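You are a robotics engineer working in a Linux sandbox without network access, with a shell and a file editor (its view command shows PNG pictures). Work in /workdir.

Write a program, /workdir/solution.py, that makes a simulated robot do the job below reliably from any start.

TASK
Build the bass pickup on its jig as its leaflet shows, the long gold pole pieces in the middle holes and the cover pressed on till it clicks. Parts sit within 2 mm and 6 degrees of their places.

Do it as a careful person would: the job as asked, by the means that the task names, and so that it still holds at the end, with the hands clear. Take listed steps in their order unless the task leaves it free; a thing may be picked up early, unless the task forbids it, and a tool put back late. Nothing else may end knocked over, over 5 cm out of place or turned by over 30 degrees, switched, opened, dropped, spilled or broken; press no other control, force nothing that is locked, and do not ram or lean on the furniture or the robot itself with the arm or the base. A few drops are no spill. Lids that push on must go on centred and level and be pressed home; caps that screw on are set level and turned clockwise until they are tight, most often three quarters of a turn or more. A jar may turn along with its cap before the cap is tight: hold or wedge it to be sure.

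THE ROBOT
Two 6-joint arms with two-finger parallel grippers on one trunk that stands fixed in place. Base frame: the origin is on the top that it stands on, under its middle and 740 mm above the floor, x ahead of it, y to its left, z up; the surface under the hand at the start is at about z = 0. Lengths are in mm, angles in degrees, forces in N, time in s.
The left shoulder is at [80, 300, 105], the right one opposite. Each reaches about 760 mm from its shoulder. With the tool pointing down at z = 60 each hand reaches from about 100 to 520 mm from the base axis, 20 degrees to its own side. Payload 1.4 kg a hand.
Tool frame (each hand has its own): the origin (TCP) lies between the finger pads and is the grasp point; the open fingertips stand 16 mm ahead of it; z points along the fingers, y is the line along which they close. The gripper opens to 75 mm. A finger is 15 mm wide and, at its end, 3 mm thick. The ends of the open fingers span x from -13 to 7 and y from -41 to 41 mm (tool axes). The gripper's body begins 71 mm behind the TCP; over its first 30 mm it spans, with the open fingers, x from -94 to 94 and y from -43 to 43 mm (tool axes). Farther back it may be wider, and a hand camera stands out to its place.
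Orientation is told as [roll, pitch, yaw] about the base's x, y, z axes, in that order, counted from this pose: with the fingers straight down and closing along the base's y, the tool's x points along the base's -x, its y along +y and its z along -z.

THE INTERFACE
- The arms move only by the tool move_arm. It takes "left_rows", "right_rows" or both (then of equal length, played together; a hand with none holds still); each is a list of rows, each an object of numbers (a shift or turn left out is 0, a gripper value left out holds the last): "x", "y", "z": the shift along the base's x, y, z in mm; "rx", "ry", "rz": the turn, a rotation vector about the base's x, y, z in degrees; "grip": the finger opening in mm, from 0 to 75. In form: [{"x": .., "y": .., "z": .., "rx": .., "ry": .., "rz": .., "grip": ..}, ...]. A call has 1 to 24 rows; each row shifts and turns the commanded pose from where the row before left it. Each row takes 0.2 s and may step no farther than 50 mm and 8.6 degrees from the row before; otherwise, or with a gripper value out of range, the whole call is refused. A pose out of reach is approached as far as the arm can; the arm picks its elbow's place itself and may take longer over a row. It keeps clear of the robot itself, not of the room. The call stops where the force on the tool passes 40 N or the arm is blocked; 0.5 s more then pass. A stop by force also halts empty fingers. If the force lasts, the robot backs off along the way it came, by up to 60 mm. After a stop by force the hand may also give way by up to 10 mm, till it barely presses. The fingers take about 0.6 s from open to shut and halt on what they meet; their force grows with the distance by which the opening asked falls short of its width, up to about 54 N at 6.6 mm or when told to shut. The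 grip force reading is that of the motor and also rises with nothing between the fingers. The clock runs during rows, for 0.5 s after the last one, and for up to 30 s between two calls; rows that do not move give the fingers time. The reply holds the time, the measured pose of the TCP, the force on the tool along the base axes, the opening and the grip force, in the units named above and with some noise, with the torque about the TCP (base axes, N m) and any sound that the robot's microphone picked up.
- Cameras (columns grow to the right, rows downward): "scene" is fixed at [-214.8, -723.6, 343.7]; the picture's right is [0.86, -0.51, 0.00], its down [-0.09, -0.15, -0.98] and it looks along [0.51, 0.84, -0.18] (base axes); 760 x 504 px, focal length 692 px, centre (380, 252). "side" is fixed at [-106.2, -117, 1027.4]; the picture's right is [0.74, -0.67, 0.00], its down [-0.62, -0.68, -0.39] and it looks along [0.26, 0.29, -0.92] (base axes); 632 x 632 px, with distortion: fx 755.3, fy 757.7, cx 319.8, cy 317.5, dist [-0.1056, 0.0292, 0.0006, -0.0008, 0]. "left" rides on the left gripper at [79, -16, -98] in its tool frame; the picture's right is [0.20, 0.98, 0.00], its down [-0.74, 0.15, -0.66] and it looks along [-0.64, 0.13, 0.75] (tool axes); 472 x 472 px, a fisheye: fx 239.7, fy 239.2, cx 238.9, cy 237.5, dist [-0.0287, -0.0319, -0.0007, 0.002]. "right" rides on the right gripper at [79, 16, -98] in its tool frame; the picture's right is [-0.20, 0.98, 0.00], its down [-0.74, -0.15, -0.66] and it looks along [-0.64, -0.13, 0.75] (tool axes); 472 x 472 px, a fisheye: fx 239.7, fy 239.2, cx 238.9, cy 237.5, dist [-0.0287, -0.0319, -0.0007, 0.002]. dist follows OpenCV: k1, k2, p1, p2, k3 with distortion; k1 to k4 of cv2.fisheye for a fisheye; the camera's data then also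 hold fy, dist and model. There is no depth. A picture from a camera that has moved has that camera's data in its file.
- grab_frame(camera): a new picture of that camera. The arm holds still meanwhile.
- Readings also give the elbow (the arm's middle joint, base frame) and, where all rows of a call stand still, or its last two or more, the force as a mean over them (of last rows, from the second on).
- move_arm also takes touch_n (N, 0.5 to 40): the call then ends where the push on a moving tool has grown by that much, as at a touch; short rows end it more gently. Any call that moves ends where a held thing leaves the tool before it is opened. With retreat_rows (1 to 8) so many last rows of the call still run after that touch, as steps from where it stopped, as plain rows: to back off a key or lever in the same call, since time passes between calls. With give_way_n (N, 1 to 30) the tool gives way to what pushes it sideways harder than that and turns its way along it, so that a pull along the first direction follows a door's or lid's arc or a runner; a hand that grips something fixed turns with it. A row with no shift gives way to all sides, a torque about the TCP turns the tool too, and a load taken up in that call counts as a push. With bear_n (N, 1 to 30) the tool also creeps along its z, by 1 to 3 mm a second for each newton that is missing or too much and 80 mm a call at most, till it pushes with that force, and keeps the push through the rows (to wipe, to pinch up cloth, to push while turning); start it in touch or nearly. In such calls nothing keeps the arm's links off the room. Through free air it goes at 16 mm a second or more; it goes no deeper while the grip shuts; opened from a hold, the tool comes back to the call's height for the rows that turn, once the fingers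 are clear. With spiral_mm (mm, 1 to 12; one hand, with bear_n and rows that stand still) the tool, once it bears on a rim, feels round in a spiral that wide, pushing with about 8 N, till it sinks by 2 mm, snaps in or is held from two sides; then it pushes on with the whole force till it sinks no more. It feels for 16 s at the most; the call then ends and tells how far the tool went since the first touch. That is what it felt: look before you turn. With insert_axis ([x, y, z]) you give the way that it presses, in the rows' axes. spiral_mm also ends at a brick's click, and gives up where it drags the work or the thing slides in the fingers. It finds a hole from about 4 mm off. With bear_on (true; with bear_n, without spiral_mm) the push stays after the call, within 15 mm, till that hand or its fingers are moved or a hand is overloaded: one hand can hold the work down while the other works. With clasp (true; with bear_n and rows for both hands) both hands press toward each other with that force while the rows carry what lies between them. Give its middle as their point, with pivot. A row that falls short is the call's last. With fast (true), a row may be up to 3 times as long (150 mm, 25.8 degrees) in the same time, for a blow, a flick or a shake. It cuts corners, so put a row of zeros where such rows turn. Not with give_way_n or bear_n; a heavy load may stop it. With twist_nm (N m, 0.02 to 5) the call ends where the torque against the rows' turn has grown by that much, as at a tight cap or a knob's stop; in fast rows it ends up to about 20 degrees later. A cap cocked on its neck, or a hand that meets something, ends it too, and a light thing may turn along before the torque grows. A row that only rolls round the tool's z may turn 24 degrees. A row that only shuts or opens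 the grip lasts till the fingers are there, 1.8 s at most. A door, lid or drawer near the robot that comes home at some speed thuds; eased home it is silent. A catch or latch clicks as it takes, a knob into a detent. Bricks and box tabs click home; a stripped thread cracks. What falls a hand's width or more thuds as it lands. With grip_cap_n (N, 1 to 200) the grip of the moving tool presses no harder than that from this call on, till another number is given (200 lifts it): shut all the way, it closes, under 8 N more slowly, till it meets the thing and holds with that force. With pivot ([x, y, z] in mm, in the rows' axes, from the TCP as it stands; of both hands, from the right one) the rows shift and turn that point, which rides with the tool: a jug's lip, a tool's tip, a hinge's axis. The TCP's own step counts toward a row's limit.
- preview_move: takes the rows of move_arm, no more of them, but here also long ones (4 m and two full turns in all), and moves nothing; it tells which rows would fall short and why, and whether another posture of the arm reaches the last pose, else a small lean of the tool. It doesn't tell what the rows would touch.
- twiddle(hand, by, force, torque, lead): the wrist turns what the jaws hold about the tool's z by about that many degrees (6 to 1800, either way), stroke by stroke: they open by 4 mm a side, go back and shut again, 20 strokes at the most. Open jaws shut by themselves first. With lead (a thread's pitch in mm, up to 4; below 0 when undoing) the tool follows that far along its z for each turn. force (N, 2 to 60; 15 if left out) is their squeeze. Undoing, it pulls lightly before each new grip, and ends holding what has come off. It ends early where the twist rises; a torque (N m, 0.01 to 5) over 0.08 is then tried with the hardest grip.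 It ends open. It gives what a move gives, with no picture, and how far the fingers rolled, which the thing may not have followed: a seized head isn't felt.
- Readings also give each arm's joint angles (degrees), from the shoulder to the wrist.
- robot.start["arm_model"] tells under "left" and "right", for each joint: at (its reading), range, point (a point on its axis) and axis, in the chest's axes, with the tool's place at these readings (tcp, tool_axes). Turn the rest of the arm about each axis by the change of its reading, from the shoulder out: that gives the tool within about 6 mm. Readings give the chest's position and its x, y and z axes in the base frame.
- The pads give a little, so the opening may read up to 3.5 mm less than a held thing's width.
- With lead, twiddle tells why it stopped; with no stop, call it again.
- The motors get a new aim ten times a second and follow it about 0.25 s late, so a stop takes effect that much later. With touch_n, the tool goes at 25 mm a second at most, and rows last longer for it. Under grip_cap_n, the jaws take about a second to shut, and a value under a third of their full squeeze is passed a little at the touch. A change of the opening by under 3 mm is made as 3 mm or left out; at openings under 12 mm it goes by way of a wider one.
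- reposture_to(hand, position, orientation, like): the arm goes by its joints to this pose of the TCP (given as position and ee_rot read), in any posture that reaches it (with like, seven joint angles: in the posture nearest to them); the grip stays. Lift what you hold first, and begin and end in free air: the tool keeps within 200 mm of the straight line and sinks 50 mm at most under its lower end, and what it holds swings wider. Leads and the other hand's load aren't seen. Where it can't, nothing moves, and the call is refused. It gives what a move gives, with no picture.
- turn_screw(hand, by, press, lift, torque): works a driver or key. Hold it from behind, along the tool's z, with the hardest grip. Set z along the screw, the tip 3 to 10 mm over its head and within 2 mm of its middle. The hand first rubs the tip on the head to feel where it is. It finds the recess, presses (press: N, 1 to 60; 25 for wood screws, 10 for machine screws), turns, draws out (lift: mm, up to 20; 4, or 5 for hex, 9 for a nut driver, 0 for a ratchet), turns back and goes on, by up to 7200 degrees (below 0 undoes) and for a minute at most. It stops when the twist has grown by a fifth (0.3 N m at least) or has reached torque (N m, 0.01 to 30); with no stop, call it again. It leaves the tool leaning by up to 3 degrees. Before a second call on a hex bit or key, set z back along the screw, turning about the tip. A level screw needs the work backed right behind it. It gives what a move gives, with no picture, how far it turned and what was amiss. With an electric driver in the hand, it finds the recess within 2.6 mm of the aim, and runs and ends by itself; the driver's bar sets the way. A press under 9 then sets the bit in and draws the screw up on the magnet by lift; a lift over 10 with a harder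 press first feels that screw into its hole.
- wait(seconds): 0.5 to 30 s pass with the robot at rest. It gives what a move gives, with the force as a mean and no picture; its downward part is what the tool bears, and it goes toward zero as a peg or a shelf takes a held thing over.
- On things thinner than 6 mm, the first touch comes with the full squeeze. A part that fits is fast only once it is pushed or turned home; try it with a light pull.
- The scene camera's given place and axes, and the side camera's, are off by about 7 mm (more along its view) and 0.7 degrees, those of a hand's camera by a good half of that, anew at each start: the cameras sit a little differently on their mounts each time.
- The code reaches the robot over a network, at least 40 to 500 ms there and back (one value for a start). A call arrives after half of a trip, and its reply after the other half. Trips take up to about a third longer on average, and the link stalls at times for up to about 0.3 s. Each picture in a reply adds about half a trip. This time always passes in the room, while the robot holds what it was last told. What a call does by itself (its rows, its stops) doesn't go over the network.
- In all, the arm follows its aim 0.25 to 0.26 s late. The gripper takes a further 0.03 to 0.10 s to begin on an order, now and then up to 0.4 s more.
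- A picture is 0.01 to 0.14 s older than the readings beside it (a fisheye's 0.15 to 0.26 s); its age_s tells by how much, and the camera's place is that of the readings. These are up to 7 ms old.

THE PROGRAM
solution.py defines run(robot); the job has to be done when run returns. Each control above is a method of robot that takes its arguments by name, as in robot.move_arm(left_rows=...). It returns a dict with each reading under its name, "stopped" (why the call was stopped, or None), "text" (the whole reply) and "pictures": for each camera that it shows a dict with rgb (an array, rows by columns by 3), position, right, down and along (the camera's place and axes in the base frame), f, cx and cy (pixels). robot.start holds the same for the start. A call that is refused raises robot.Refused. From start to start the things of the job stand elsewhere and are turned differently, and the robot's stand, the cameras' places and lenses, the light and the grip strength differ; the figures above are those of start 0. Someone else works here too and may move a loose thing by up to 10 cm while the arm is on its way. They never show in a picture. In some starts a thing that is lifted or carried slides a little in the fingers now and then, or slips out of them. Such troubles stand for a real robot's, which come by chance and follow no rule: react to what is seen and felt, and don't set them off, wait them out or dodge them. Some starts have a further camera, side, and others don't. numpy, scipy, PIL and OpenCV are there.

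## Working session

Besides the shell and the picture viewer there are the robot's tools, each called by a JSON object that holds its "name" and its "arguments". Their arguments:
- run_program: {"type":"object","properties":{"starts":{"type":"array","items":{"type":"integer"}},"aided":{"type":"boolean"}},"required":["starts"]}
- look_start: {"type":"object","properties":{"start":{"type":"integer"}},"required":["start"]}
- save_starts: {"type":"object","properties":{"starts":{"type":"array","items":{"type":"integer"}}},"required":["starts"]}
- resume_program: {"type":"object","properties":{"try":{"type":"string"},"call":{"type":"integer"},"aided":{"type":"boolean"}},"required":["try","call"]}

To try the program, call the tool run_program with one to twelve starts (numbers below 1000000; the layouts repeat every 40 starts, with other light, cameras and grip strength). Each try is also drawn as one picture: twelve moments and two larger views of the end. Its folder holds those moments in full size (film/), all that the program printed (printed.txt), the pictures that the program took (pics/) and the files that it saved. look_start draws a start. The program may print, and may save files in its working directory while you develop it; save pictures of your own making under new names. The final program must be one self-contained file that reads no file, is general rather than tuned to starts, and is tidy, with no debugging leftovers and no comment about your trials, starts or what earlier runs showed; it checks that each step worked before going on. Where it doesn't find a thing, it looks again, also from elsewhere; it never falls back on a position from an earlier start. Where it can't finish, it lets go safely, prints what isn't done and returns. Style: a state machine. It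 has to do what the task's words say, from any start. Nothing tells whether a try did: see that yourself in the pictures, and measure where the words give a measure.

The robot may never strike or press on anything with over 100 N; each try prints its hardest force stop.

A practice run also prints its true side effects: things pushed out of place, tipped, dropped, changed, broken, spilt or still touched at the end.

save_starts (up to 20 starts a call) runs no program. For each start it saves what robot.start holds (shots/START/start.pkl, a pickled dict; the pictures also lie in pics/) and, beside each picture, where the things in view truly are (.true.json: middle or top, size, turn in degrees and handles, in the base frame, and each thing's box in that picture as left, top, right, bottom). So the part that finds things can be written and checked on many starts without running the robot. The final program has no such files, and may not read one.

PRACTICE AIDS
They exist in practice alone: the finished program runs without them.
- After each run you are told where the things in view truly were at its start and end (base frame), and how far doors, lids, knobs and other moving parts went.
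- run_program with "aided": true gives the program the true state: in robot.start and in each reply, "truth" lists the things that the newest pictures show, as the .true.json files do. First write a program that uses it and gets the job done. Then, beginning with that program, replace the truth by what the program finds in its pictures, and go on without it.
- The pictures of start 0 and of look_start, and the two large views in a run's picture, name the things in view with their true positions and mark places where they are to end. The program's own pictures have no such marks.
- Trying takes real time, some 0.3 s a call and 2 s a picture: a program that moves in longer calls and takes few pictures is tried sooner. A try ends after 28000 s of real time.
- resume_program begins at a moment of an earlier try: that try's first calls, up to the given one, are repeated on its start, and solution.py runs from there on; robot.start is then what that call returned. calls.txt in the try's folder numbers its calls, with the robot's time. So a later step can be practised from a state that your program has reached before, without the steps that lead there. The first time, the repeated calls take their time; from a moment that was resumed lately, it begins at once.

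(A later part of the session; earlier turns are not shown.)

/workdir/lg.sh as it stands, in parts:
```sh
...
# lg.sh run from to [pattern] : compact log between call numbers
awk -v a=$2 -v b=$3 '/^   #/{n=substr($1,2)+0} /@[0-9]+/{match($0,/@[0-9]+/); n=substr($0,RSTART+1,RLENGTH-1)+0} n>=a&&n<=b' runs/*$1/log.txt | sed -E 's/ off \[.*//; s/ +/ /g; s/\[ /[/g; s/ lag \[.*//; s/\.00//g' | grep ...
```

```bash
cd /workdir && for s in 80 120 138 119; do echo "== $s"; grep -E 'stopped in|plan after|^RETRY|STATE (relocate|set_down)' runs/027_start$s/log.txt | sed -E 's/ +/ /g; s/ off \[.*//; s/; the commanded.*//; s/array//g; s/\.00//g' | cut -c1-200; done; echo; grep -B12 'RETRY 0 the arm' runs/027_start80/log.txt | sed -E 's/ +/ /g; s/ off \[.*//' | cut -c1-200
```

```text
== 80
 >plan after 1 ('cost 6.1', False, ([24, -3, -5]), ([ 4, 15, 1]))
 #24 t57 move n2 [264.5, 282.5, 21.3] F [0.7, 0.9, 2.0] g 52.6 53.5 stopped in row 1 (left hand): the force on the tool passed its limit at 40 N (the readings are from after the stop)
RETRY 0 the arm was stopped (stopped in row 1 (left hand): the force on the tool passed its limit at 40 N (the readings are from after the stop)
 >plan after 1 ('cost 8.1', False, ([24, -3, -5]), ([ 5, 15, 1]))
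 >plan after 1 ('cost 5.0', False, ([ 0, 0, 9]), ([ 0, -10, 0]))
 >plan after 1 ('cost 5.1', False, ([ 0, 0, 11]), ([ 0, 20, 0]))
RETRY 2 the fingers did not get over the black coil
 >plan after 1 ('cost 7.5', False, ([ 10, 0, 11]), ([ 0, 20, 0]))
== 120
 >plan after 1 ('cost 6.0', False, ([24, -3, -5]), ([ 5, 15, 1]))
 >plan after 1 ('cost 6.2', False, ([ 0, 0, 9]), ([ 0, -10, 0]))
 >plan after 1 ('cost 4.8', False, ([ 0, 0, 11]), ([ 0, 20, 0]))
 #100 t200 move n6 [-59.6, 336.3, 99.7] F [-0.4, -0.8, -1.4] g 0.0 41.2 stopped in row 6 (left hand): the held thing left the tool
RETRY 2 the arm was stopped (stopped in row 6 (left hand): the held thing left the tool
 >plan after 1 ('cost 7.7', False, ([ 10, 0, 11]), ([ 0, 20, 0]))
== 138
 >plan after 1 ('cost 1.3', False, ([ 0, -0, -5]), ([ 0, 0, -0]))
 >plan after 249 ('cost 14.4', True, ([ 30, 0, 10]), ([ 0, 20, 0]))
STATE relocate 1
 >plan after 1 ('cost 3.8', False, ([ 0, 0, 10]), ([ 0, -0, 0]))
 #332 t207 move n7 [300.9, 254.9, 44.5] F [0.8, -0.5, 0.0] g 0.0 46.2 stopped in row 7 (left hand): the held thing left the tool
RETRY 2 the arm was stopped (stopped in row 7 (left hand): the held thing left the tool
 >plan after 1 ('cost 4.9', False, ([ 0, 0, 10]), ([ 0, -0, 0]))
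== 119
 >plan after 1 ('cost 7.2', False, ([16, 0, -3]), ([ 0, 20, 0]))
 >plan after 1 ('cost 7.7', False, ([ 10, 0, 10]), ([ 0, 15, 0]))
RETRY 1 the fingers did not get over the cream coil
 >plan after 1 ('cost 8.5', False, ([ 0, 0, 10]), ([ 0, 20, 0]))
RETRY 1 the fingers did not get over the cream coil
 >plan after 2 ('cost 10.7', True, ([ 0, 0, 8]), ([-8, 0, 0]))
 #102 t191 move n6 [29.3, 140.8, 39.0] F [1.6, 0.1, -1.0] g 0.0 46.6 stopped in row 6 (left hand): the held thing left the tool
RETRY 1 the arm was stopped (stopped in row 6 (left hand): the held thing left the tool
 >plan after 1 ('cost 7.4', False, ([ 0, 0, 10]), ([ 0, 20, 0]))
RETRY 1 the fingers did not get over the cream coil
 >plan after 1 ('cost 8.6', False, ([ 10, 0, 10]), ([ 0, 15, 0]))
 #138 t261 move n6 [-3.2, 145.7, 104.0] F [-0.7, 0.2, 0.9] g 0.0 45.8 stopped in row 6 (left hand): the held thing left the tool
RETRY 1 the arm was stopped (stopped in row 6 (left hand): the held thing left the tool
 >plan after 1 ('cost 9.0', False, ([ 0, 0, 10]), ([ 0, 20, 0]))
RETRY 1 the cream coil did not go in
STATE set_down 1
 >plan after 1 ('cost 8.6', False, ([ 10, 0, 10]), ([ 0, 20, 0]))
 >plan after 1 ('cost 15.0', True, ([ 30, 0, 10]), ([-16, 10, -3]))
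STATE relocate 2
STATE set_down 2
 >plan after 1 ('cost 4.7', False, ([ 0, 0, 11]), ([ 0, 20, 0]))

 >plan after 1 ('cost 6.1', False, array([24.00, -3.00, -5.00]), array([ 4.00, 15.00, 1.00]))
 #19 t51 move n20 [265.0, 285.2, 40.1] F [-1.4, 2.9, 3.7] g 67.1 0.1 
 arrive q [-21.00 -18.00 144.00 45.00 72.00 57.00] miss [ 0.04 -0.19 0.19 -0.11 0.13 -0.15]
 fit@20 sight_source d [-2.05 -0.03 0.89 -0.54 0.16 0.02] sup 0.94 col 0.95 seen 1.00
 >approach error [-0.62 3.11 10.50 0.52 0.31 -0.10]
 #21 t54 move n10 [264.0, 283.1, 30.4] F [-0.9, 1.6, 4.2] g 67.1 0.0 
 arrive q [-20.00 -17.00 146.00 41.00 72.00 57.00] miss [-0.10 -0.63 0.18 0.23 -0.03 0.24]
 fit@22 sight_source d [-0.04 -0.02 0.38 -0.13 0.10 0.04] sup 0.94 col 0.90 seen 1.00
 >approach error [-0.52 -0.28 0.82 -0.09 0.22 0.25]
STATE take 0
 #23 t56 move n8 [266.5, 282.9, 22.9] F [-7.9, 6.8, 17.8] g 67.1 0.6 
 #24 t57 move n2 [264.5, 282.5, 21.3] F [0.7, 0.9, 2.0] g 52.6 53.5 stopped in row 1 (left hand): the force on the tool passed its limit at 40 N (the readings are from after the stop); the commanded p
RETRY 0 the arm was stopped (stopped in row 1 (left hand): the force on the tool passed its limit at 40 N (the readings are from after the stop); the commanded pose is now the measured one)
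```

```bash
cd /workdir && wc -l src/*.py && cat src/e_arm.py
```

```text
   74 src/a_geometry.py
  191 src/b_shapes.py
  244 src/c_vision.py
   47 src/d_kinematics.py
  108 src/e_arm.py
  180 src/f_sight.py
  109 src/g_plan.py
  494 src/h_job.py
 1447 total
# ------------------------------------------------------------------------------------ arm


class Blocked(Exception):
    """A move ended early."""


def rows_through(poses):
    changes = [np.r_[(b - a)[:3, 3], untwist(b @ inv(a))[3:]] for a, b in zip(poses, poses[1:])]
    return [dict(zip(('x', 'y', 'z', 'rx', 'ry', 'rz'), change.tolist())) for change in changes]


class Arm:
    """The left arm, driven by its joints.

    Each joint trails its command by its friction. Fine moves therefore always arrive at a steady
    pace from the side on which a descent runs. Each such arrival also tells where the command stands.
    """

    WAY = np.array([1, 1, 1, -1, 1, 1.0])
    LIFTING = np.array([0, 1, 1, 1, 0, 0], bool)

    def __init__(self, robot):
        self.robot, self.clicks = robot, 0
        self.read(robot.start)
        self.command, self.arrivals = self.joints, 0

    def read(self, reply):
        turned = Rotation.from_euler('xyz', reply['left_ee_rot'], degrees=True).as_matrix()
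        self.joints = inverse(frame(reply['left_position'], turned) @ TOOL_DOWN)
        self.opening, self.support = max(0.0, reply['left_grip_width']), reply['left_force'][2]

    def friction(self, joints):
        return self.WAY * (0.4, 0.1 + 0.004 * polar(joints)[1], 1.0, 1.2, 1.17, 0.8)

    def can_reach(self, *postures):
        """Whether the robot lets the arm go straight through these joint angles."""
        poses = [forward(joints) for joints in (self.command, *postures)]
        return 'fall short' not in self.robot.preview_move(left_rows=rows_through(poses))['text']

    def send(self, rows):
        """Runs rows; tells whether all of them were in reach."""
        reply = self.robot.move_arm(left_rows=rows)
        self.read(reply)
        self.clicks += bool(re.search(r'heard:.*(snap|click)', reply['text']))
        if reply['stopped']:
            self.command, self.arrivals = self.joints, 0
            raise Blocked(reply['stopped'])
        return 'out of reach' not in reply['text']

    def follow(self, legs, rest=1, grip=None):
        """Runs the command through legs, each a set of joint angles and the longest step toward it."""
        rows, start = [], self.command
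        for goal, step in legs:
            goal = np.clip(goal, LOWEST + 0.3, HIGHEST - 0.3)
            marks = [forward(start + t * (goal - start)) for t in np.linspace(0, 1, 6)]
            sizes = np.array([norm(untwist(inv(a) @ b).reshape(2, 3), axis=1) for a, b in zip(marks, marks[1:])])
            count = max(1, int(np.ceil(5 * (sizes / (step, 7.5)).max())))
            rows += rows_through([forward(start + t * (goal - start)) for t in np.linspace(0, 1, count + 1)])
            start = goal
        rows += [{'x': 0} for _ in range(rest)]
        if grip is not None:
            rows[0]['grip'] = float(grip)
        reached = [self.send(rows[first:first + 24]) for first in range(0, len(rows), 24)]
        self.command = start if all(reached) else self.joints

    def grip(self, opening):
        self.send([{'grip': float(opening)}, {'x': 0}])

    def arrive(self, joints, via=(), grip=None):
        """Comes to rest at these joint angles, from a little above, ready to descend."""
        goal = joints + self.friction(joints)
        back = goal - 2 * self.friction(joints) - 0.9 * self.WAY
        self.follow([*via, (back, 16), (back, 16), (goal, 4)], rest=2, grip=grip)
        self.arrivals = 1 if via else self.arrivals + 1
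        self.command = goal + (self.joints - joints) / np.clip(self.arrivals - 1, 1, 2.5)

    def descend(self, change, step=3.0):
        """Goes on from an arrival by a change of the joints, without turning any of them back."""
        self.follow([(self.command + change, step)], rest=2)

    def ascend(self, change, step):
        """Rises by a change of the joints, first taking up the slack of those that lift."""
        start = np.where(self.LIFTING, self.joints - self.friction(self.joints), self.command)
        self.follow([(start, 15), (start + change, step)])

    def seek(self, way):
        """Bears along a way in the tool's axes and feels around till the held thing sinks into a hole."""
        axis = forward(self.joints)[:3, :3] @ way
        self.read(self.robot.move_arm(left_rows=[{'x': 0}] * 3, bear_n=6, spiral_mm=8, insert_axis=axis.tolist()))
        self.command, self.arrivals = self.joints, 0

    def route(self, goal, is_clear):
        """Legs to other joint angles: nearly straight, but as far around the arm's base as `is_clear` asks."""
        first, last, legs = polar(self.joints), polar(goal), []
        sweep = np.radians(np.clip(abs(last[0] - first[0]), 1, 170))
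        for t in np.linspace(0, 1, 3 + int(sweep * 5 + abs(last[5] - first[5]) / 40))[1:-1]:
            base, reach, height, pitch, roll, spin = first + t * (last - first)
            chord = np.sin(sweep) / (np.sin((1 - t) * sweep) / first[1] + np.sin(t * sweep) / last[1])
            for extra in range(0, 60, 5):
                shoulder, elbow = bend(max(chord, min(reach, 165)) + extra, height)
                joints = np.array([base, shoulder, elbow, min(pitch - shoulder - elbow, 86), roll, spin])
                if is_clear(joints):
                    break
            legs.append((joints, 40))
        return legs
```

```bash
cd /workdir && cat src/h_job.py
```

```text
# -------------------------------------------------------------------------------- the job

SURVEY = [np.array([-heading, *posture, 90, 0], float) for heading, posture in (
    (-20, (-15, 105, 80)), (-60, (5, 90, 80)), (25, (5, 90, 80)), (-80, (-20, 110, 80)), (65, (-15, 105, 80)),
    (120, (-20, 110, 80)), (-20, (25, 62, 85)), (-150, (-20, 110, 80)))]
TRAVEL_HEIGHT = 80.0
SETBACKS = 9


class Job:
    """The state machine. Each state is a method that gives the next state."""

    def __init__(self, robot):
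        self.robot, self.arm = robot, Arm(robot)
        self.sight = Sight(robot, self.arm)
        self.built = []          # poses of the fitted parts in the jig's frame
        self.metals = ()         # what stands in each slot of the rack
        self.slot = None         # the slot of the pole in work
        self.plans = []          # the plans that this step has tried, the present one last
        self.overview = None     # the picture of the part and what lies around it
        self.rest = None         # the hand's pose at which the held part can be set down
        self.held = None         # the part in the hand's frame, while it is held
        self.drop = None         # the way down from an aligned pose
        self.setbacks = 0
        self.trouble = None

    def run(self):
        state = self.make_room
        while state:
            try:
                state = state()
            except Blocked as stop:
                state = None if state == self.give_up else self.retry(self.recover, f'the arm was stopped ({stop})')

    def retry(self, state, trouble):
        self.setbacks, self.trouble = self.setbacks + 1, trouble
        return state if self.setbacks <= SETBACKS else self.give_up

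    # ------------------------------------------------------------------ what the job knows

    @property
    def step(self):
        return STEPS[len(self.built)]

    @property
    def part(self):
        return PARTS[self.step.part]

    @property
    def is_pole(self):
        return self.step.part.endswith('pole')

    @property
    def source(self):
        return 'rack' if self.is_pole else self.step.part

    @property
    def loose(self):
        """The shapes of the things that are still to be fetched, by name."""
        names = {'rack' if step.part.endswith('pole') else step.part for step in STEPS[len(self.built):]}
        return {name: rack_shape(self.metals) if name == 'rack' else KINDS[name].shape for name in KINDS if name in names}

    @property
    def plan(self):
        return self.plans[-1]

    @property
    def in_source(self):
        return shift(*RACK_SLOTS[self.slot], RACK_FLOOR) if self.is_pole else np.eye(4)

    @property
    def seat(self):
        """This step's seat in the jig's frame."""
        return self.step.seat if self.step.base is None else self.built[self.step.base] @ self.step.seat

    def fitted(self, first=0):
        return total(PARTS[step.part].shape.at(pose) for step, pose in zip(STEPS[first:], self.built[first:]))

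    def lose(self, pose):
        """Notes that the part has left the fingers at `pose`."""
        if self.is_pole:
            self.setbacks = SETBACKS
        else:
            self.sight.expect(self.step.part, pose)

    def ends(self, seat, pose):
        """Where the part's two ends stand from their places."""
        points = np.array([(side * self.part.length / 2, 0, 0) for side in (-1, 1)])
        return apply(inv(nearest_half_turn(seat, pose)) @ pose, points) - points

    # ------------------------------------------------------------------------------ seeing

    def sight_jig(self, view, blockers=Shape()):
        """The jig's pose in a picture; also follows the part that takes the next one."""
        found = fit(view, JIG + self.fitted(), self.sight.where('jig'), (4, 4, 3, 1, 1, 1.5), blockers.solids)
        if found.support < 0.55:
            return None
        before, jig, base = view.hand, self.sight.note('jig', view, found), self.step.base
        if base is not None:
            blockers = blockers.at(view.hand @ inv(before)) + self.fitted(base + 1).at(jig)
            found = fit(view, PARTS[STEPS[base].part].shape, jig @ self.built[base],
                        (0.4, 0.4, 0.02, 0.02, 0.02, 0.4), blockers.solids)
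            if found.support > 0.6 and found.seen > 0.35:
                self.built[base] = inv(jig) @ found.pose
        return jig

    def sight_source(self, view, spread):
        """The pose of the part where it lies or stands, or None if it isn't there."""
        found = fit(view, self.loose[self.source], self.sight.as_seen(self.source), spread)
        return self.sight.note(self.source, view, found) @ self.in_source @ self.plan.source_turn if found.support > 0.5 else None

    def holds_part(self):
        return abs(self.arm.opening - self.part.width + 1.3) < 4

    def sight_held(self, view):
        """Follows the part in the fingers; tells whether the picture shows it."""
        if self.is_pole:
            found = fit(view, self.part.shape, view.hand @ self.held, (0.5, 0.1, 0.8, 0.1, 0.7, 0.01))
            if found.support > 0.5:
                self.held = inv(view.hand) @ found.pose
            return True
        found = fit(view, self.part.shape, view.hand @ self.held, (1, 0.6, 1, 1, 1.5, 0.7))
        slid = fit(view, self.part.shape, view.hand @ centred(self.held), (5, 1, 4, 3, 6, 1.5))
        found = slid if slid.support > found.support + 0.06 else found
        if found.support > 0.38:
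            self.held = inv(view.hand) @ found.pose
        return found.support > 0.38

    def sight_seat(self):
        """Looks at the held part and its seat; gives the seat's pose, or None."""
        view = self.sight.look()
        if not self.holds_part() or not self.sight_held(view):
            return None
        jig = self.sight_jig(view, self.part.shape.at(view.hand @ self.held))
        return None if jig is None else jig @ self.seat @ self.plan.seat_turn

    def is_engaged(self):
        """Whether a picture shows the held part so far down that its seat guides it."""
        seat = self.sight_seat()
        if seat is None:
            return False
        error = self.ends(seat, self.sight.hand @ self.held)
        return error[:, 2].max() < self.step.engaged and np.abs(error[:, :2]).max() < 3

    def sight_placed(self, view, jig):
        """The pose of the part that was let go over its seat, or None if it isn't there."""
        seat = jig @ self.seat
        if self.is_pole:
            rise = pole_rise(view, apply(seat, (0, 0, self.part.top)))
            return None if rise is None else seat @ shift(z=rise if rise > 2.5 else 0)
        blockers = self.fitted(1).at(jig).solids if self.step.part == 'black coil' else ()
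        found = max((fit(view, self.part.shape, seat @ shift(z=z), (0.7, 0.7, 2, 1.5, 1.5, 1), blockers) for z in (0, 5)),
                    key=lambda sighting: sighting.support - 0.02 * abs((inv(seat) @ sighting.pose)[2, 3]))
        return found.pose if found.support > 0.45 and np.abs(self.ends(seat, found.pose)[:, :2]).max() < 2 else None

    # ------------------------------------------------------------------------------- moves

    def joints_for(self, hand):
        return within_reach(hand, self.sight.joints_for)

    def change_for(self, way):
        """The change of the joints that shifts the hand."""
        return self.joints_for(shift(*way) @ self.sight.hand) - self.arm.joints

    def rise(self, height, step=15):
        """Lifts the fingertips straight up to a height, if they are lower."""
        missing = height - apply(self.sight.hand, TIP_MIDDLE)[2]
        if missing > 7:
            self.arm.ascend(self.change_for((0, 0, missing)), step)

    def travel(self, joints, grip=None):
        self.rise(TRAVEL_HEIGHT)
        hand = self.sight.hand_at(joints)
        missing = TRAVEL_HEIGHT - apply(hand, TIP_MIDDLE)[2]
        above = self.joints_for(shift(z=missing) @ hand) if missing > 0 else joints
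        self.arm.arrive(joints, self.arm.route(above, self.load_is_clear) + [(above, 40)], grip)

    def load_is_clear(self, joints):
        """Whether the held part keeps off the arm's own shoulder."""
        return self.held is None or depth_in(apply(self.sight.hand_at(joints) @ self.held, self.part.shape.edges[:, :3]),
                                             [PEDESTAL]).max() < -22

    def put_down(self):
        """Lowers the held part at its resting place till that bears it, and lets go."""
        self.travel(self.joints_for(shift(z=14) @ self.rest))
        unloaded = self.arm.support
        for _ in range(5):
            self.arm.descend(self.change_for((0, 0, -4)))
            if self.arm.support > unloaded + 3.5:
                break
        self.arm.grip(self.part.width + 13)
        pose, self.held = self.sight.hand @ self.held, None
        return pose

    def push(self):
        """Bears down from a touch, till it clicks or the force is reached, and lets up again."""
        force, start, clicks = (32 if self.step.part == 'cover' else 12), self.arm.command, self.arm.clicks
        for _ in range(12):
            if self.arm.support > force or self.arm.clicks > clicks:
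                break
            self.arm.descend(self.change_for((0, 0, -np.clip((force - self.arm.support) / 2, 2, 5))))
        self.arm.follow([(start, 6)])

    def look_at(self, pose, spin=0, height=90):
        self.travel(self.joints_for(viewpoint(pose[:3, 3], spin, height)), 75)
        return self.sight.look()

    def survey(self, name):
        """Looks around till a thing has been seen."""
        for posture in SURVEY:
            if name in self.sight.seen:
                break
            self.travel(posture + np.array([15, 0, 0, 0, 0, 45]) * (0, 1, -1)[self.setbacks % 3], 75)
            self.sight.scan(self.sight.look(), self.loose if self.built else {'jig': JIG, **self.loose})
        return name in self.sight.seen

    # ---------------------------------------------------------------------------- planning

    def obstacles(self):
        """The solids around the part's source and around its seat, and those that are roughly known."""
        jig = self.sight.where('jig')
        built = (JIG + self.fitted()).at(jig).solids
        others = total(shape.at(self.sight.where(name)) for name, shape in self.loose.items()
                       if name != self.source and name in self.sight.seen)
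        outline = apply(self.sight.where(self.source), np.c_[rounded(*KINDS[self.source].size, 0), np.zeros(16)])
        return (built + others.solids, built if self.is_pole else JIG.at(jig).solids,
                [MAST, PEDESTAL, leaflet_behind(outline[:, 0].max())])

    def drawback(self, pose, offset):
        """What speaks against a place along the part: its lever, and things where the fingers come down."""
        landings = apply(pose, [(offset + x, y * (self.part.width / 2 + 7), 0) for x in (-7, 0, 7) for y in (-1, 1)])
        return abs(offset) / 8 + (0 if self.is_pole else 8 * (1 - self.overview.matches('table', landings).mean()))

    def options(self, source):
        """All plans for the part that lies at `source`, judged at both ends of the carry."""
        part, (near, built, far) = self.part, self.obstacles()
        seat = self.sight.where('jig') @ self.seat @ shift(z=self.step.release)
        turns = [turn('z', yaw) for yaw in range(0, 360, 15 if self.is_pole else 180)]

        def cost(hand, opening, solids):
            return (max(strain(self.sight.joints_for(shift(z=rise) @ hand)) for rise in (0, 25))
                    + crowding(hand_skin(hand, opening), solids, far))

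        for offset, lean, roll in itertools.product(part.offsets, range(-20, 41, 5), part.rolls):
            grasp = hold(offset, part.tips, 0, lean, roll)
            awkward = 'coil' in self.step.part and (roll != 0 or abs(offset) > 15)
            seat_turns = turns[::6] if self.is_pole else turns
            placings = [cost(seat @ seat_turn @ grasp, part.width, built) for seat_turn in seat_turns]
            for source_turn in turns:
                pose = source @ source_turn
                taking = over_low_edge(pose, part.width) @ grasp if self.step.part == 'baseplate' else grasp
                failures = sum(norm(untwist(inv(plan.source_turn @ plan.grasp) @ source_turn @ taking)) < 9
                               for plan in self.plans)
                yield Plan(cost(pose @ taking, part.width + 13, near) + min(placings) + self.drawback(pose, offset)
                           + abs(lean) / 10 + abs(roll) / 3 + 3 * awkward + 2 * failures,
                           awkward, source_turn, taking, seat_turns[np.argmin(placings)])

    def choose_plan(self, source):
        """Takes the best plan that the robot finds clear of its own body; tells whether there is one."""
        leeway = 4 * unit((ARM_BASE - source[:3, 3]) * (1, 1, 0))
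        for plan in sorted((plan for plan in self.options(source) if plan.cost < 80), key=lambda plan: plan.cost):
            hand = source @ plan.source_turn @ plan.grasp
            postures = [self.sight.joints_for(shift(*way) @ hand) for way in (leeway + (0, 0, 35), leeway, -leeway)]
            if self.arm.can_reach(postures[0], *(joints + self.arm.friction(joints) for joints in postures[1:])):
                self.plans.append(plan)
                return True
        return False

    def better_place(self):
        """The hand's pose that sets the held part down where it is easier to take, or None."""
        def effort(hand):
            joints = self.sight.joints_for(hand)
            return (strain(joints) + crowding(hand_skin(hand, self.part.width + 13), near, far)
                    + np.abs(joints - self.arm.joints) @ (0.1, 0, 0, 0, 0, 0.02))

        near, _, far = self.obstacles()
        hands = [spot @ turn('z', yaw) @ inv(self.held) for spot in bare_spots(self.overview) for yaw in (0, 180)]
        return next((hand for hand in sorted(hands, key=effort)
                     if effort(hand) < 20 and self.arm.can_reach(self.sight.joints_for(hand))), None)

    # ------------------------------------------------------------------------------ states

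    def make_room(self):
        """Draws the idle right hand up and aside."""
        self.robot.move_arm(right_rows=[{'x': -15, 'y': -25, 'z': 15}] * 3)
        return self.calibrate

    def calibrate(self):
        """Learns how the camera sits on the hand."""
        self.arm.grip(75)
        for posture in SURVEY:
            if self.sight.calibrate_mount():
                return self.study_jig
            self.travel(posture)
        return self.retry(self.calibrate, 'the fingers were not made out in the picture')

    def study_jig(self):
        """Finds the jig and views it from three sides, which brings out the joints' offsets."""
        self.sight.scan(self.sight.look(), {'jig': JIG, **self.loose})
        if not self.survey('jig'):
            return self.retry(self.study_jig, 'the jig was not found')
        for spin in (-60, 0, 60):
            self.sight.scan(self.look_at(self.sight.where('jig'), spin), {'jig': JIG, **self.loose})
        return self.search

    def search(self):
        return self.inspect if self.survey(self.source) else self.retry(self.search, f'the {self.source} was not found')

    def inspect(self):
        """Looks at the part from close above, where it was last seen."""
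        for spin in (0, 70, -70):
            view = self.look_at(self.sight.where(self.source), spin)
            found = self.sight.detect(view, self.source, self.loose[self.source])
            if found:
                pose, self.overview = self.sight.note(self.source, view, found), view
                if self.is_pole:
                    self.metals = self.metals or read_rack(view, pose)
                if self.metals or not self.is_pole:
                    self.sight.scan(view, {name: shape for name, shape in self.loose.items() if name != self.source})
                    return self.approach
            elif spin:
                self.sight.forget(self.source)
                return self.retry(self.search, f'the {self.source} was not where it had been seen')
        return self.retry(self.inspect, 'the gold poles were not told from the silver ones')

    def approach(self):
        """Steers the open fingers to just above their grasp."""
        if self.is_pole:
            self.slot = self.metals.index(self.step.part.split()[0])
        rise = self.part.top - self.part.tips + 7
        pose = self.sight.where(self.source) @ self.in_source
        self.arm.grip(self.part.width + 13)
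        if not self.choose_plan(pose):
            return self.retry(self.inspect, f'no grasp on the {self.step.part} was in reach')
        hover = shift(z=rise) @ self.plan.grasp
        self.travel(self.joints_for(shift(z=12) @ pose @ self.plan.source_turn @ hover))
        for attempt in range(6):
            pose = self.sight_source(self.sight.look(), (4, 4, 3, 1.5, 1.5, 2))
            if pose is None:
                break
            goal = pose @ hover
            error = untwist(inv(self.sight.hand) @ goal)
            if (np.abs(error) < np.array([1.5, 1.2, 2.5, 1.5, 2, 1.5]) * (1 + attempt / 8)).all():
                self.drop = -pose[:3, 2] * (apply(inv(pose), self.sight.hand[:3, 3])[2] - self.plan.grasp[2, 3])
                return self.take
            self.arm.arrive(self.sight.joints_for(goal))
        return self.retry(self.inspect, f'the fingers did not get over the {self.step.part}')

    def take(self):
        """Lowers the fingers, shuts them on the part and lifts it."""
        depth = self.sight.hand[2, 3] + self.drop[2]
        self.arm.descend(self.change_for(self.drop))
        if self.sight.hand[2, 3] > depth + 2.5 and self.arm.support < 6:
            self.arm.descend(self.change_for(self.drop * (depth - self.sight.hand[2, 3]) / self.drop[2]))
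        self.arm.grip(0)
        if not self.holds_part():
            return self.retry(self.recover, f'the fingers missed the {self.step.part}')
        pose = self.sight_source(self.sight.look(), (1.5, 2, 1.5, 0.5, 0.5, 1))
        self.held = inv(self.plan.grasp) if pose is None else inv(self.sight.hand) @ pose
        self.rest = self.sight.hand
        if self.is_pole:
            self.metals[self.slot] = None
            self.held = centred(self.held)
        self.arm.ascend(self.change_for((0, 0, 15)), 4)
        return self.relocate if self.plan.awkward and len(self.plans) < 3 else self.align

    def relocate(self):
        """Moves a part that could only be taken askew or by its end to where it can be taken squarely."""
        self.rise(TRAVEL_HEIGHT)
        place = self.better_place()
        if place is None:
            return self.align
        self.rest = place
        return self.set_down

    def set_down(self):
        """Puts the held part on the table, to take it anew."""
        self.sight.expect(self.step.part, self.put_down())
        return self.inspect

    def align(self):
        """Steers the held part to just above its seat."""
        hover = shift(z=self.step.meets + 3)
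        self.rise(TRAVEL_HEIGHT)
        if not self.holds_part() or not (self.is_pole or self.sight_held(self.sight.look())):
            return self.retry(self.recover, f'the {self.step.part} was not seen in the fingers')
        seat = self.sight.where('jig') @ self.seat @ self.plan.seat_turn
        self.travel(self.joints_for(shift(z=8) @ seat @ hover @ inv(self.held)))
        for attempt in range(9):
            seat = self.sight_seat()
            if seat is None:
                break
            pose = self.sight.hand @ self.held
            ends = self.ends(seat @ hover, pose)
            error = np.r_[ends.ravel(), tilt_of(inv(seat) @ pose)]
            if (norm(ends[:, :2], axis=1).max() < 0.5 + 0.1 * attempt and np.abs(ends[:, 2]).max() < 2
                    and error[-1] < 1.2 + 0.15 * attempt):
                self.drop = -seat[:3, 2] * (hover[2, 3] + ends[:, 2].mean() - (self.step.release or -2))
                return self.insert
            self.arm.arrive(self.sight.joints_for(seat @ hover @ inv(self.held)))
        return self.retry(self.recover, f'the {self.step.part} did not get over its seat')

    def insert(self):
        """Lowers the part onto its seat."""
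        self.arm.descend(self.change_for(self.drop), 2.5)
        if self.is_engaged():
            return self.release
        return self.retry(self.seek if self.is_pole and self.setbacks else self.recover,
                          f'the {self.step.part} did not go in')

    def seek(self):
        """Lets a pole that keeps landing on the rim feel its way into the hole."""
        if self.holds_part():
            self.arm.seek(-self.held[:3, 2])
        return self.release if self.is_engaged() else self.recover

    def release(self):
        if self.step.part == 'cover':
            self.push()
        self.arm.grip(self.part.width + 9)
        self.held = None
        return self.check

    def check(self):
        """Makes sure that the part is down on its seat."""
        self.rise(TRAVEL_HEIGHT - 5, 10)
        self.arm.grip(75)
        view = self.sight.look()
        jig = self.sight_jig(view, self.part.shape.at(self.sight.where('jig') @ self.seat))
        if jig is None:
            self.look_at(self.sight.where('jig'), 40 * (self.setbacks % 3 - 1))
            return self.retry(self.check, 'the jig was not made out')
        seat = jig @ self.seat
        pose = self.sight_placed(view, jig)
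        if pose is None:
            self.lose(seat)
            return self.retry(self.search, f'the {self.step.part} was not seen on its seat')
        error = self.ends(seat, pose).ravel()
        if error[2::3].max() > 3 or (not self.arm.clicks if self.step.part == 'cover' else error[2::3].max() > 1.6):
            self.drop = error[2::3]
            return self.retry(self.press, f'the {self.step.part} did not go down')
        self.built.append(self.seat @ twist(untwist(inv(seat) @ pose) * (1, 1, 0, 0, 0, 1)))
        self.setbacks, self.plans = 0, []
        if len(self.built) == len(STEPS):
            return self.finish
        return self.approach if self.is_pole and self.metals else self.search

    def press(self):
        """Presses the part home with the shut fingertips."""
        along = 0.3 * self.part.length * np.clip(np.diff(self.drop)[0] / 2, -1, 1)
        height = self.part.top + max(self.drop) + 8
        goals = [self.seat @ hold(along, height, yaw, 0) for yaw in range(0, 360, 180 if self.part.length else 90)]
        goal = max(goals, key=lambda goal: joint_room(self.sight.joints_for(self.sight.where('jig') @ goal)))
        self.travel(self.joints_for(shift(z=10) @ self.sight.where('jig') @ goal), 0)
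        for _ in range(4):
            jig = self.sight_jig(self.sight.look(), self.part.shape.at(self.sight.where('jig') @ self.seat))
            if jig is None:
                break
            if norm((jig @ goal - self.sight.hand)[:3, 3]) < 2:
                self.arm.descend(self.change_for((0, 0, -9 - max(self.drop))))
                self.push()
                break
            self.arm.arrive(self.sight.joints_for(jig @ goal))
        return self.check

    def recover(self):
        """Goes on after a setback: with the part if the fingers still hold it, else from a look for it."""
        if self.held is not None and self.holds_part():
            self.rise(TRAVEL_HEIGHT, 8)
            return self.align if self.is_pole or self.setbacks % 3 else self.set_down
        fallen, self.held = (None if self.held is None else self.sight.hand @ self.held), None
        self.arm.grip(self.part.width + 13)
        self.rise(TRAVEL_HEIGHT, 8)
        if fallen is None:
            return self.search if 'jig' in self.sight.seen else self.study_jig
        if norm((fallen - self.sight.where('jig') @ self.seat)[:2, 3]) < 10:
            return self.check
        self.lose(fallen)
        return self.search

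    def finish(self):
        self.rise(150)

    def give_up(self):
        """Says what isn't done, puts a held part back where it lay and lifts the hand clear."""
        print(f'Stopped because {self.trouble}.')
        print('Not done:', ', '.join(step.part for step in STEPS[len(self.built):]))
        if self.held is not None and self.holds_part():
            self.put_down()
        self.rise(150)


def run(robot):
    Job(robot).run()
```

```bash
cd /workdir && cat src/f_sight.py src/g_plan.py src/d_kinematics.py
```

```text
# ----------------------------------------------------------------------------- perception

Memory = namedtuple('Memory', 'joints from_hand merit')


def lies_flat(pose):
    return abs(pose[2, 3]) < 7 and tilt_of(pose) < 4.5


def on_table(pose):
    return shift(z=-pose[2, 3]) @ levelled(pose)


def table_around(view, name, pose):
    """The share of bare table top around a thing."""
    length, width = KINDS[name].size
    ring = apply(levelled(pose), np.c_[rounded(length + 70, width + 70, width / 2 + 35), np.zeros(16)])
    return np.average(view.matches('table', ring), weights=view.shows(ring) + 1e-6)


def tones_at(view, points):
    return sample(view.tone, view.project(points)[None])[0]


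def read_rack(view, rack):
    """The metal of each pole in the full rack; empty unless just four of them show a golden side."""
    skin = np.vstack([arc(0, 0, z, 4)[:, :3] for z in (14, 18, 22, 26)])
    skins = [apply(rack, skin + (x, y, 0)) for x, y in RACK_SLOTS]
    golden = [(view.shows(points) & (tones_at(view, points)[:, 1] > 0.62)).any() for points in skins]
    return ['gold' if is_gold else 'silver' for is_gold in golden] if sum(golden) == 4 else []


def pole_rise(view, top):
    """How far a pole's top stands above the point `top`; None if the copper wall of the empty hole shows."""
    if tones_at(view, top + np.c_[grid((-2, 0, 2), (-2, 0, 2)), np.zeros(9)])[:, 0].min() < -0.75:
        return None
    rises = np.arange(-3, 10, 0.25)
    tones = tones_at(view, top + 3.2 * unit((top - view.eye) * (1, 1, 0)) + rises[:, None] * (0, 0, 1))
    return rises[np.argmax(norm(tones - tones[0], axis=1) > 0.08)]


class Sight:
    """Takes pictures, remembers where things were seen, and learns the arm's errors from them.

    A Kalman filter holds the offsets of the six joints and the jig's place (x, y, yaw). It is
    fed by things that lie flat on the table and by the jig, which is screwed down.
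    """

    def __init__(self, robot, arm):
        self.robot, self.arm = robot, arm
        self.mount, self.view, self.seen, self.mistaken = None, None, {}, []
        self.perched = {'baseplate'}  # the things that may lie on others
        self.state = np.zeros(9)
        self.doubt = np.diag(np.square([0.01, 0.7, 0.7, 3, 3, 3, 300, 300, 90]))

    def hand_at(self, joints):
        return forward(joints + self.state[:6])

    def joints_for(self, hand):
        return inverse(hand) - self.state[:6]

    @property
    def hand(self):
        return self.hand_at(self.arm.joints)

    def as_seen(self, name):
        return self.hand_at(self.seen[name].joints) @ self.seen[name].from_hand

    def where(self, name):
        if name == 'jig':
            return shift(*self.state[6:8]) @ turn('z', self.state[8])
        pose = self.as_seen(name)
        return on_table(pose) if lies_flat(pose) else pose

    def look(self):
        picture = self.robot.grab_frame(camera='left')['pictures']['left']
        if self.mount is None:
            axes = Rotation.from_matrix(np.array([picture['right'], picture['down'], picture['along']]).T)
            self.mount = inv(forward(self.arm.joints)) @ frame(picture['position'], axes.as_matrix())
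        table_tone = self.view.table_tone if self.view else None
        self.view = View(picture, self.arm.joints, self.hand, self.mount, self.arm.opening, table_tone)
        return self.view

    def calibrate_mount(self):
        """Finds where the camera truly sits on the hand, from the outline of the open fingers."""
        view = self.look()
        view.fingers = Shape()
        found = fit(view, OPEN_FINGERS, view.hand, (4, 3.5, 5, 0.3, 0.3, 0.3))
        if found.support > 0.75:
            self.mount = inv(found.pose) @ view.camera
        return found.support > 0.75

    def learn(self, view, found, is_jig):
        """Corrects the joint offsets, and the view with them, by a thing that stands on the table."""
        from_hand, rows = inv(view.hand) @ found.pose, [0, 1, 2, 3, 4, 5] if is_jig else [2, 3, 4]

        def mismatch(state):
            pose = forward(view.joints + state[:6]) @ from_hand
            ideal = shift(*state[6:8]) @ turn('z', state[8]) if is_jig else on_table(pose)
            return untwist(inv(nearest_half_turn(ideal, pose)) @ pose)[rows]

        self.doubt += np.diag(np.square([0.02, 0.08, 0.08, 0.15, 0.1, 0.1, 0, 0, 0]))
        noise = (4 * found.doubt + np.diag(np.square([1.5, 1.5, 0.7, 0.3, 0.3, 0.4])))[np.ix_(rows, rows)]
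        error = mismatch(self.state)
        rates = np.array([mismatch(self.state + step) - error for step in 0.01 * np.eye(9)]).T / 0.01
        surprise = inv(rates @ self.doubt @ rates.T + noise)
        if error @ surprise @ error < 40:
            gain = self.doubt @ rates.T @ surprise
            self.state -= gain @ error
            self.doubt -= gain @ rates @ self.doubt
        view.hand = self.hand_at(view.joints)

    def note(self, name, view, found):
        """Remembers a sighting and learns from it; gives its pose in the corrected view."""
        if name in self.seen:
            found = found._replace(pose=nearest_half_turn(found.pose, self.where(name)))
        elif name == 'jig':
            found = found._replace(pose=nearest_half_turn(found.pose, turn('z', -90)))
            self.state[6:] = *found.pose[:2, 3], yaw_of(found.pose)
        self.seen[name] = Memory(view.joints, inv(view.hand) @ found.pose, self.merit(view, found))
        if name == 'jig' or (lies_flat(found.pose) and self.seen[name].merit > 0.45):
            self.learn(view, found, name == 'jig')
        return self.as_seen(name)

    def expect(self, name, pose):
        """Remembers where a thing has fallen from the hand."""
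        self.seen[name] = Memory(self.arm.joints, inv(self.hand) @ on_table(pose), 0)
        self.perched.add(name)

    def forget(self, name):
        self.mistaken.append((name, self.where(name)[:2, 3]))
        del self.seen[name]

    @staticmethod
    def merit(view, found):
        return found.support - norm(found.pose[:3, 3] - view.eye) / 1000

    def detect(self, view, name, shape):
        """Searches a whole picture for a thing; the best sighting that could be it, or None."""
        lean, sightings = 1.5 + np.sqrt(self.doubt[3, 3] + self.doubt[4, 4]), []
        for guess in candidates(view, name):
            depth = norm(guess[:3, 3] - view.eye) ** 2 / view.eye[2] * np.radians(lean) / 2
            if name in self.seen:
                guess = nearest_half_turn(guess, self.where(name))
            if name in self.perched:
                starts = [guess @ shift(z=11.5) @ turn(axis, angle)
                          for axis, angle in (('x', 0), ('x', 20), ('x', -20), ('y', 14), ('y', -14))]
                sightings += [fit(view, shape, start, (5, 4, 2, 7, 6, 5), depth=depth + 15) for start in starts]
            else:
                sightings.append(fit(view, shape, guess, (5, 5, 2, lean, lean, 5), depth=depth))
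        return max((s for s in sightings if self.plausible(view, name, s, lean)), key=lambda s: s.quality, default=None)

    def plausible(self, view, name, found, lean):
        place, perched = found.pose[:3, 3], name in self.perched
        distance = norm(place - view.eye)
        height = place[2] - (np.clip(place[2], 0, 55) if perched else 0)
        if name != 'jig' and 'jig' in self.seen and norm(place[:2] - self.state[6:8]) < 45:
            return perched and found.quality > 0.7 and found.colour > 0.55 and distance < 250 and height < 5
        if self.merit(view, found) < 0.55 and any(name == n and norm(place[:2] - p) < 35 for n, p in self.mistaken):
            return False
        return (found.quality > 0.62 and found.colour > 0.55 and distance < 420
                and norm(place[:2] - ARM_BASE[:2]) < REACH and norm(place[:2]) > 75
                and table_around(view, name, found.pose) > 0.15
                and abs(height) < 4 + 1.5 * distance * np.radians(lean)
                and tilt_of(found.pose) < 3 * lean + (32 if perched else 4))

    def scan(self, view, shapes):
        """Looks for things in a picture and notes those that it shows better than before."""
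        for name, shape in shapes.items():
            found = self.detect(view, name, shape)
            if found and name in self.seen:
                elsewhere = norm((found.pose - self.where(name))[:2, 3]) > 45
                if self.merit(view, found) < self.seen[name].merit - (0 if elsewhere else 0.15):
                    continue
                if elsewhere:
                    del self.seen[name]
            if found:
                self.note(name, view, found)


# ------------------------------------------------------------------------------- planning

# A part's length between its pins and its width; the heights of the fingertips and of its top
# over its foot; where along it, and how far rolled about it, the fingers may take it.
Part = namedtuple('Part', 'shape length width tips top offsets rolls')
COIL_GRASPS = range(-30, 31, 10), range(-24, 25, 8)
PARTS = {
    'baseplate': Part(KINDS['baseplate'].shape, 112, 54, -4.5, PLATE_THICKNESS, range(-24, 25, 8), [0]),
    'cream coil': Part(KINDS['cream coil'].shape, 79, 23, 8.5, COIL_HEIGHT, *COIL_GRASPS),
    'black coil': Part(KINDS['black coil'].shape, 79, 23, 9.5, COIL_HEIGHT, *COIL_GRASPS),
    'silver pole': Part(pole_shape('silver'), 0, 9.5, 12.5, POLE_LENGTH['silver'], [0], [0]),
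    'gold pole': Part(pole_shape('gold'), 0, 9.5, 14.5, POLE_LENGTH['gold'], [0], [0]),
    'cover': Part(COVER, 90, 52, 9, COVER_HEIGHT, range(-20, 21, 10), [0]),
}

# A way to carry a part: its turn where it lies, the hand in its frame, its turn on its seat.
Plan = namedtuple('Plan', 'cost awkward source_turn grasp seat_turn')

# A part's seat on an earlier step's part (or the jig); the heights above the seat at which it
# first meets something, under which it is surely guided, and to which the hand brings it.
Step = namedtuple('Step', 'part base seat meets engaged release')
STEPS = ([Step('baseplate', None, shift(z=JIG_HEIGHT), 6.5, 2.5, 0),
          Step('cream coil', 0, shift(0, ROW, PLATE_THICKNESS), 12, 7, 0),
          Step('black coil', 0, shift(0, -ROW, PLATE_THICKNESS), 12, 9, 6)]
         + [Step('silver pole', coil, shift(x), 16, 11, 5) for coil in (1, 2) for x in (HOLES[0], HOLES[3])]
         + [Step('gold pole', coil, shift(x), 16, 11, 5) for coil in (1, 2) for x in (HOLES[1], HOLES[2])]
         + [Step('cover', 0, shift(z=PLATE_THICKNESS), 17, 3.5, 0)])

MAST = hull([(x + back, y, z) for back, z, radius in ((0, 0, 48), (0, 60, 40), (-200, 500, 30))
             for x, y in rounded(2 * radius, 2 * radius, radius)])
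PEDESTAL = hull([(x, y, z) for z, radius in ((0, 42), (70, 56), (150, 56))
                 for x, y in rounded(2 * radius, 2 * radius, radius) + ARM_BASE[:2]])
TIP_MIDDLE = np.array([2, 0, FINGER_TIP])
FINGER_SKIN = np.array([(x, y, z) for z, back, thick in ((16, -4, 3), (5, -15, 5), (-10, -30, 8), (-30, -50, 17),
                                                         (-50, -70, 26), (-71, -94, 26))
                        for x, y in ((7.5, 0), (7.5, thick), (back / 2, thick * 0.7), (back, 0), (back, 4))])
BODY_SKIN = np.array(grid((-94, -40, 15), (-50, 50)) + grid((60, 100), (-40, 10)))
BODY_SKIN = np.array([(x, y, z) for x, y in BODY_SKIN for z in (-75, -120)], float)


def hold(x, z, yaw, lean, roll=0):
    """The hand in a part's frame: fingertips at (x, 0, z), leaning `lean` away from the camera's side."""
    return (shift(x, 0, z + 5.75 * abs(np.sin(np.radians(lean)))) @ turn('z', yaw) @ turn('x', roll) @ TOOL_DOWN
            @ turn('y', -lean) @ shift(*-TIP_MIDDLE))


def over_low_edge(pose, width):
    """The change of a grasp on a leaning plate, whose lower finger will be stopped by the table.

    That finger stays close to its edge, and the other one reaches deeper.
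    """
    roll = np.degrees(np.arcsin(pose[2, 1]))
    edge = shift(y=-np.sign(roll) * width / 2)
    return edge @ turn('x', -roll / 5) @ inv(edge) @ shift(y=roll / 7)


def centred(held):
    """A part's pose in the hand, squared up between the flat pads, with its y along theirs."""
    axis = unit(held[:3, 2] * (1, 0, 1))
    return frame(held[:3, 3] * (1, 0, 1), np.array([np.cross((0, 1, 0), axis), (0, 1, 0), axis]).T)


def leaflet_behind(x):
    """The room that the leaflet, which leans back, could take behind something that reaches to x."""
    return hull([(max(x + 15, 380) + back + 0.57 * z, y, z) for back in (0, 300) for y in (-100, 800) for z in (0, 270)])


def hand_skin(hand, opening):
    return apply(hand, np.vstack(both_fingers(FINGER_SKIN, opening) + [BODY_SKIN]))


def crowding(skin, near, far):
    """How bad it is that the hand comes close to the table, to `near` solids or to roughly known `far` ones."""
    gap = min(-depth_in(skin, near).max(), -depth_in(skin, far).max() - 8, skin[-len(BODY_SKIN):, 2].min() - 8)
    return 3 * max(0, 3 - gap) + 0.1 * max(0, 12 - gap)


def strain(joints):
    """How bad it is that the joints come close to their limits."""
    room = joint_room(joints)
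    return 30 * max(0, 3 - room) + 0.1 * max(0, 12 - room) + abs(joints[5]) / 100


def within_reach(hand, joints_for):
    """Joint angles for a pose, with the tool leaning outward as much as the reach demands."""
    heading = np.degrees(np.arctan2(*(hand[:2, 3] - ARM_BASE[:2])[::-1]))
    pivot = shift(*hand[:3, 3]) @ turn('z', heading)
    options = [joints_for(pivot @ turn('y', -lean) @ inv(pivot) @ hand) for lean in range(0, 60, 3)]
    return next((q for q in options if joint_room(q) > 3), max(options, key=joint_room))


def viewpoint(target, spin, height):
    """A hand pose over a point, or beside it where the robot's body is in the way, for a look at it."""
    x, y = target[:2] - ARM_BASE[:2]
    heading = np.clip((np.degrees(np.arctan2(y, x)) + 190) % 360 - 190, -160, 135)
    poses = [shift(*ARM_BASE[:2]) @ turn('z', heading) @ hold(reach, height, spin, 5)
             for reach in np.linspace(max(np.hypot(x, y), 175), 150, 20)]
    return next((pose for pose in poses if depth_in(hand_skin(pose, 75), [MAST]).max() < -35), poses[-1])


def bare_spots(view):
    """Places in easy reach at which a picture shows room for a coil on the table."""
    room = np.c_[grid(range(-60, 61, 15), range(-36, 37, 12)), np.zeros(63)]
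    spots = [shift(*ARM_BASE[:2]) @ turn('z', heading) @ shift(reach) @ turn('z', yaw)
             for heading in range(-150, 131, 10) for reach in (170, 195, 220) for yaw in (-45, 0, 45)]
    return [spot for spot in spots if norm(spot[:2, 3]) > 170 and view.shows(apply(spot, room)).all()
            and view.matches('table', apply(spot, room)).min() > 0.5]


# ----------------------------------------------------------------------------- kinematics

ARM_BASE = np.array([60.0, 300.0, 105.0])
UPPER_ARM, FOREARM, WRIST_LINK, TOOL = 264.0, (-60.0, 0, 245.0), 74.0, (44.0, 0, 166.3)
LOWEST = np.array([-148, -88, 2, -88, 2, -118.0])
HIGHEST = np.array([173, 118, 175, 88, 178, 118.0])
REACH = 580.0
TOOL_DOWN = turn('y', 180)


def forward(q):
    return (shift(*ARM_BASE) @ turn('z', -q[0]) @ shift(20) @ turn('y', q[1]) @ shift(z=UPPER_ARM)
            @ turn('y', q[2]) @ shift(*FOREARM) @ turn('y', q[3]) @ shift(z=WRIST_LINK)
            @ turn('x', 90 - q[4]) @ turn('z', -q[5]) @ shift(*TOOL))


def polar(q):
    """The joints with the forearm's reach and height and the tool's pitch in place of joints 2 to 4."""
    reach, _, height = apply(turn('y', q[1]) @ shift(z=UPPER_ARM) @ turn('y', q[2]), FOREARM)
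    return np.array([q[0], reach, height, q[1] + q[2] + q[3], q[4], q[5]])


def bend(reach, height):
    """Shoulder and elbow angles that bring the forearm's end to a place in the arm's plane."""
    length = norm(FOREARM)
    elbow = np.arccos(np.clip((reach ** 2 + height ** 2 - UPPER_ARM ** 2 - length ** 2)
                              / (2 * UPPER_ARM * length), -1, 1))
    shoulder = np.arctan2(reach, height) - np.arctan2(length * np.sin(elbow), UPPER_ARM + length * np.cos(elbow))
    return np.degrees([shoulder, elbow + np.arctan2(-FOREARM[0], FOREARM[2])])


def inverse(pose):
    wrist = apply(pose, np.negative(TOOL)) - ARM_BASE
    heading = np.degrees(np.arctan2(wrist[1], wrist[0]))
    heading -= 360 * (heading > 167)
    pitch, roll, spin = Rotation.from_matrix((turn('z', -heading) @ pose)[:3, :3]).as_euler('YXZ', degrees=True)
    pitch %= 360
    shoulder, elbow = bend(np.hypot(*wrist[:2]) - 20 - WRIST_LINK * np.sin(np.radians(pitch)),
                           wrist[2] - WRIST_LINK * np.cos(np.radians(pitch)))
    return np.array([-heading, shoulder, elbow, pitch - shoulder - elbow, 90 - roll, -spin])


def joint_room(q):
    """Degrees left to the nearest joint limit, counting a nearly straight elbow as one."""
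    return min((q - LOWEST).min(), (HIGHEST - q).min(), q[2] - 20)
```

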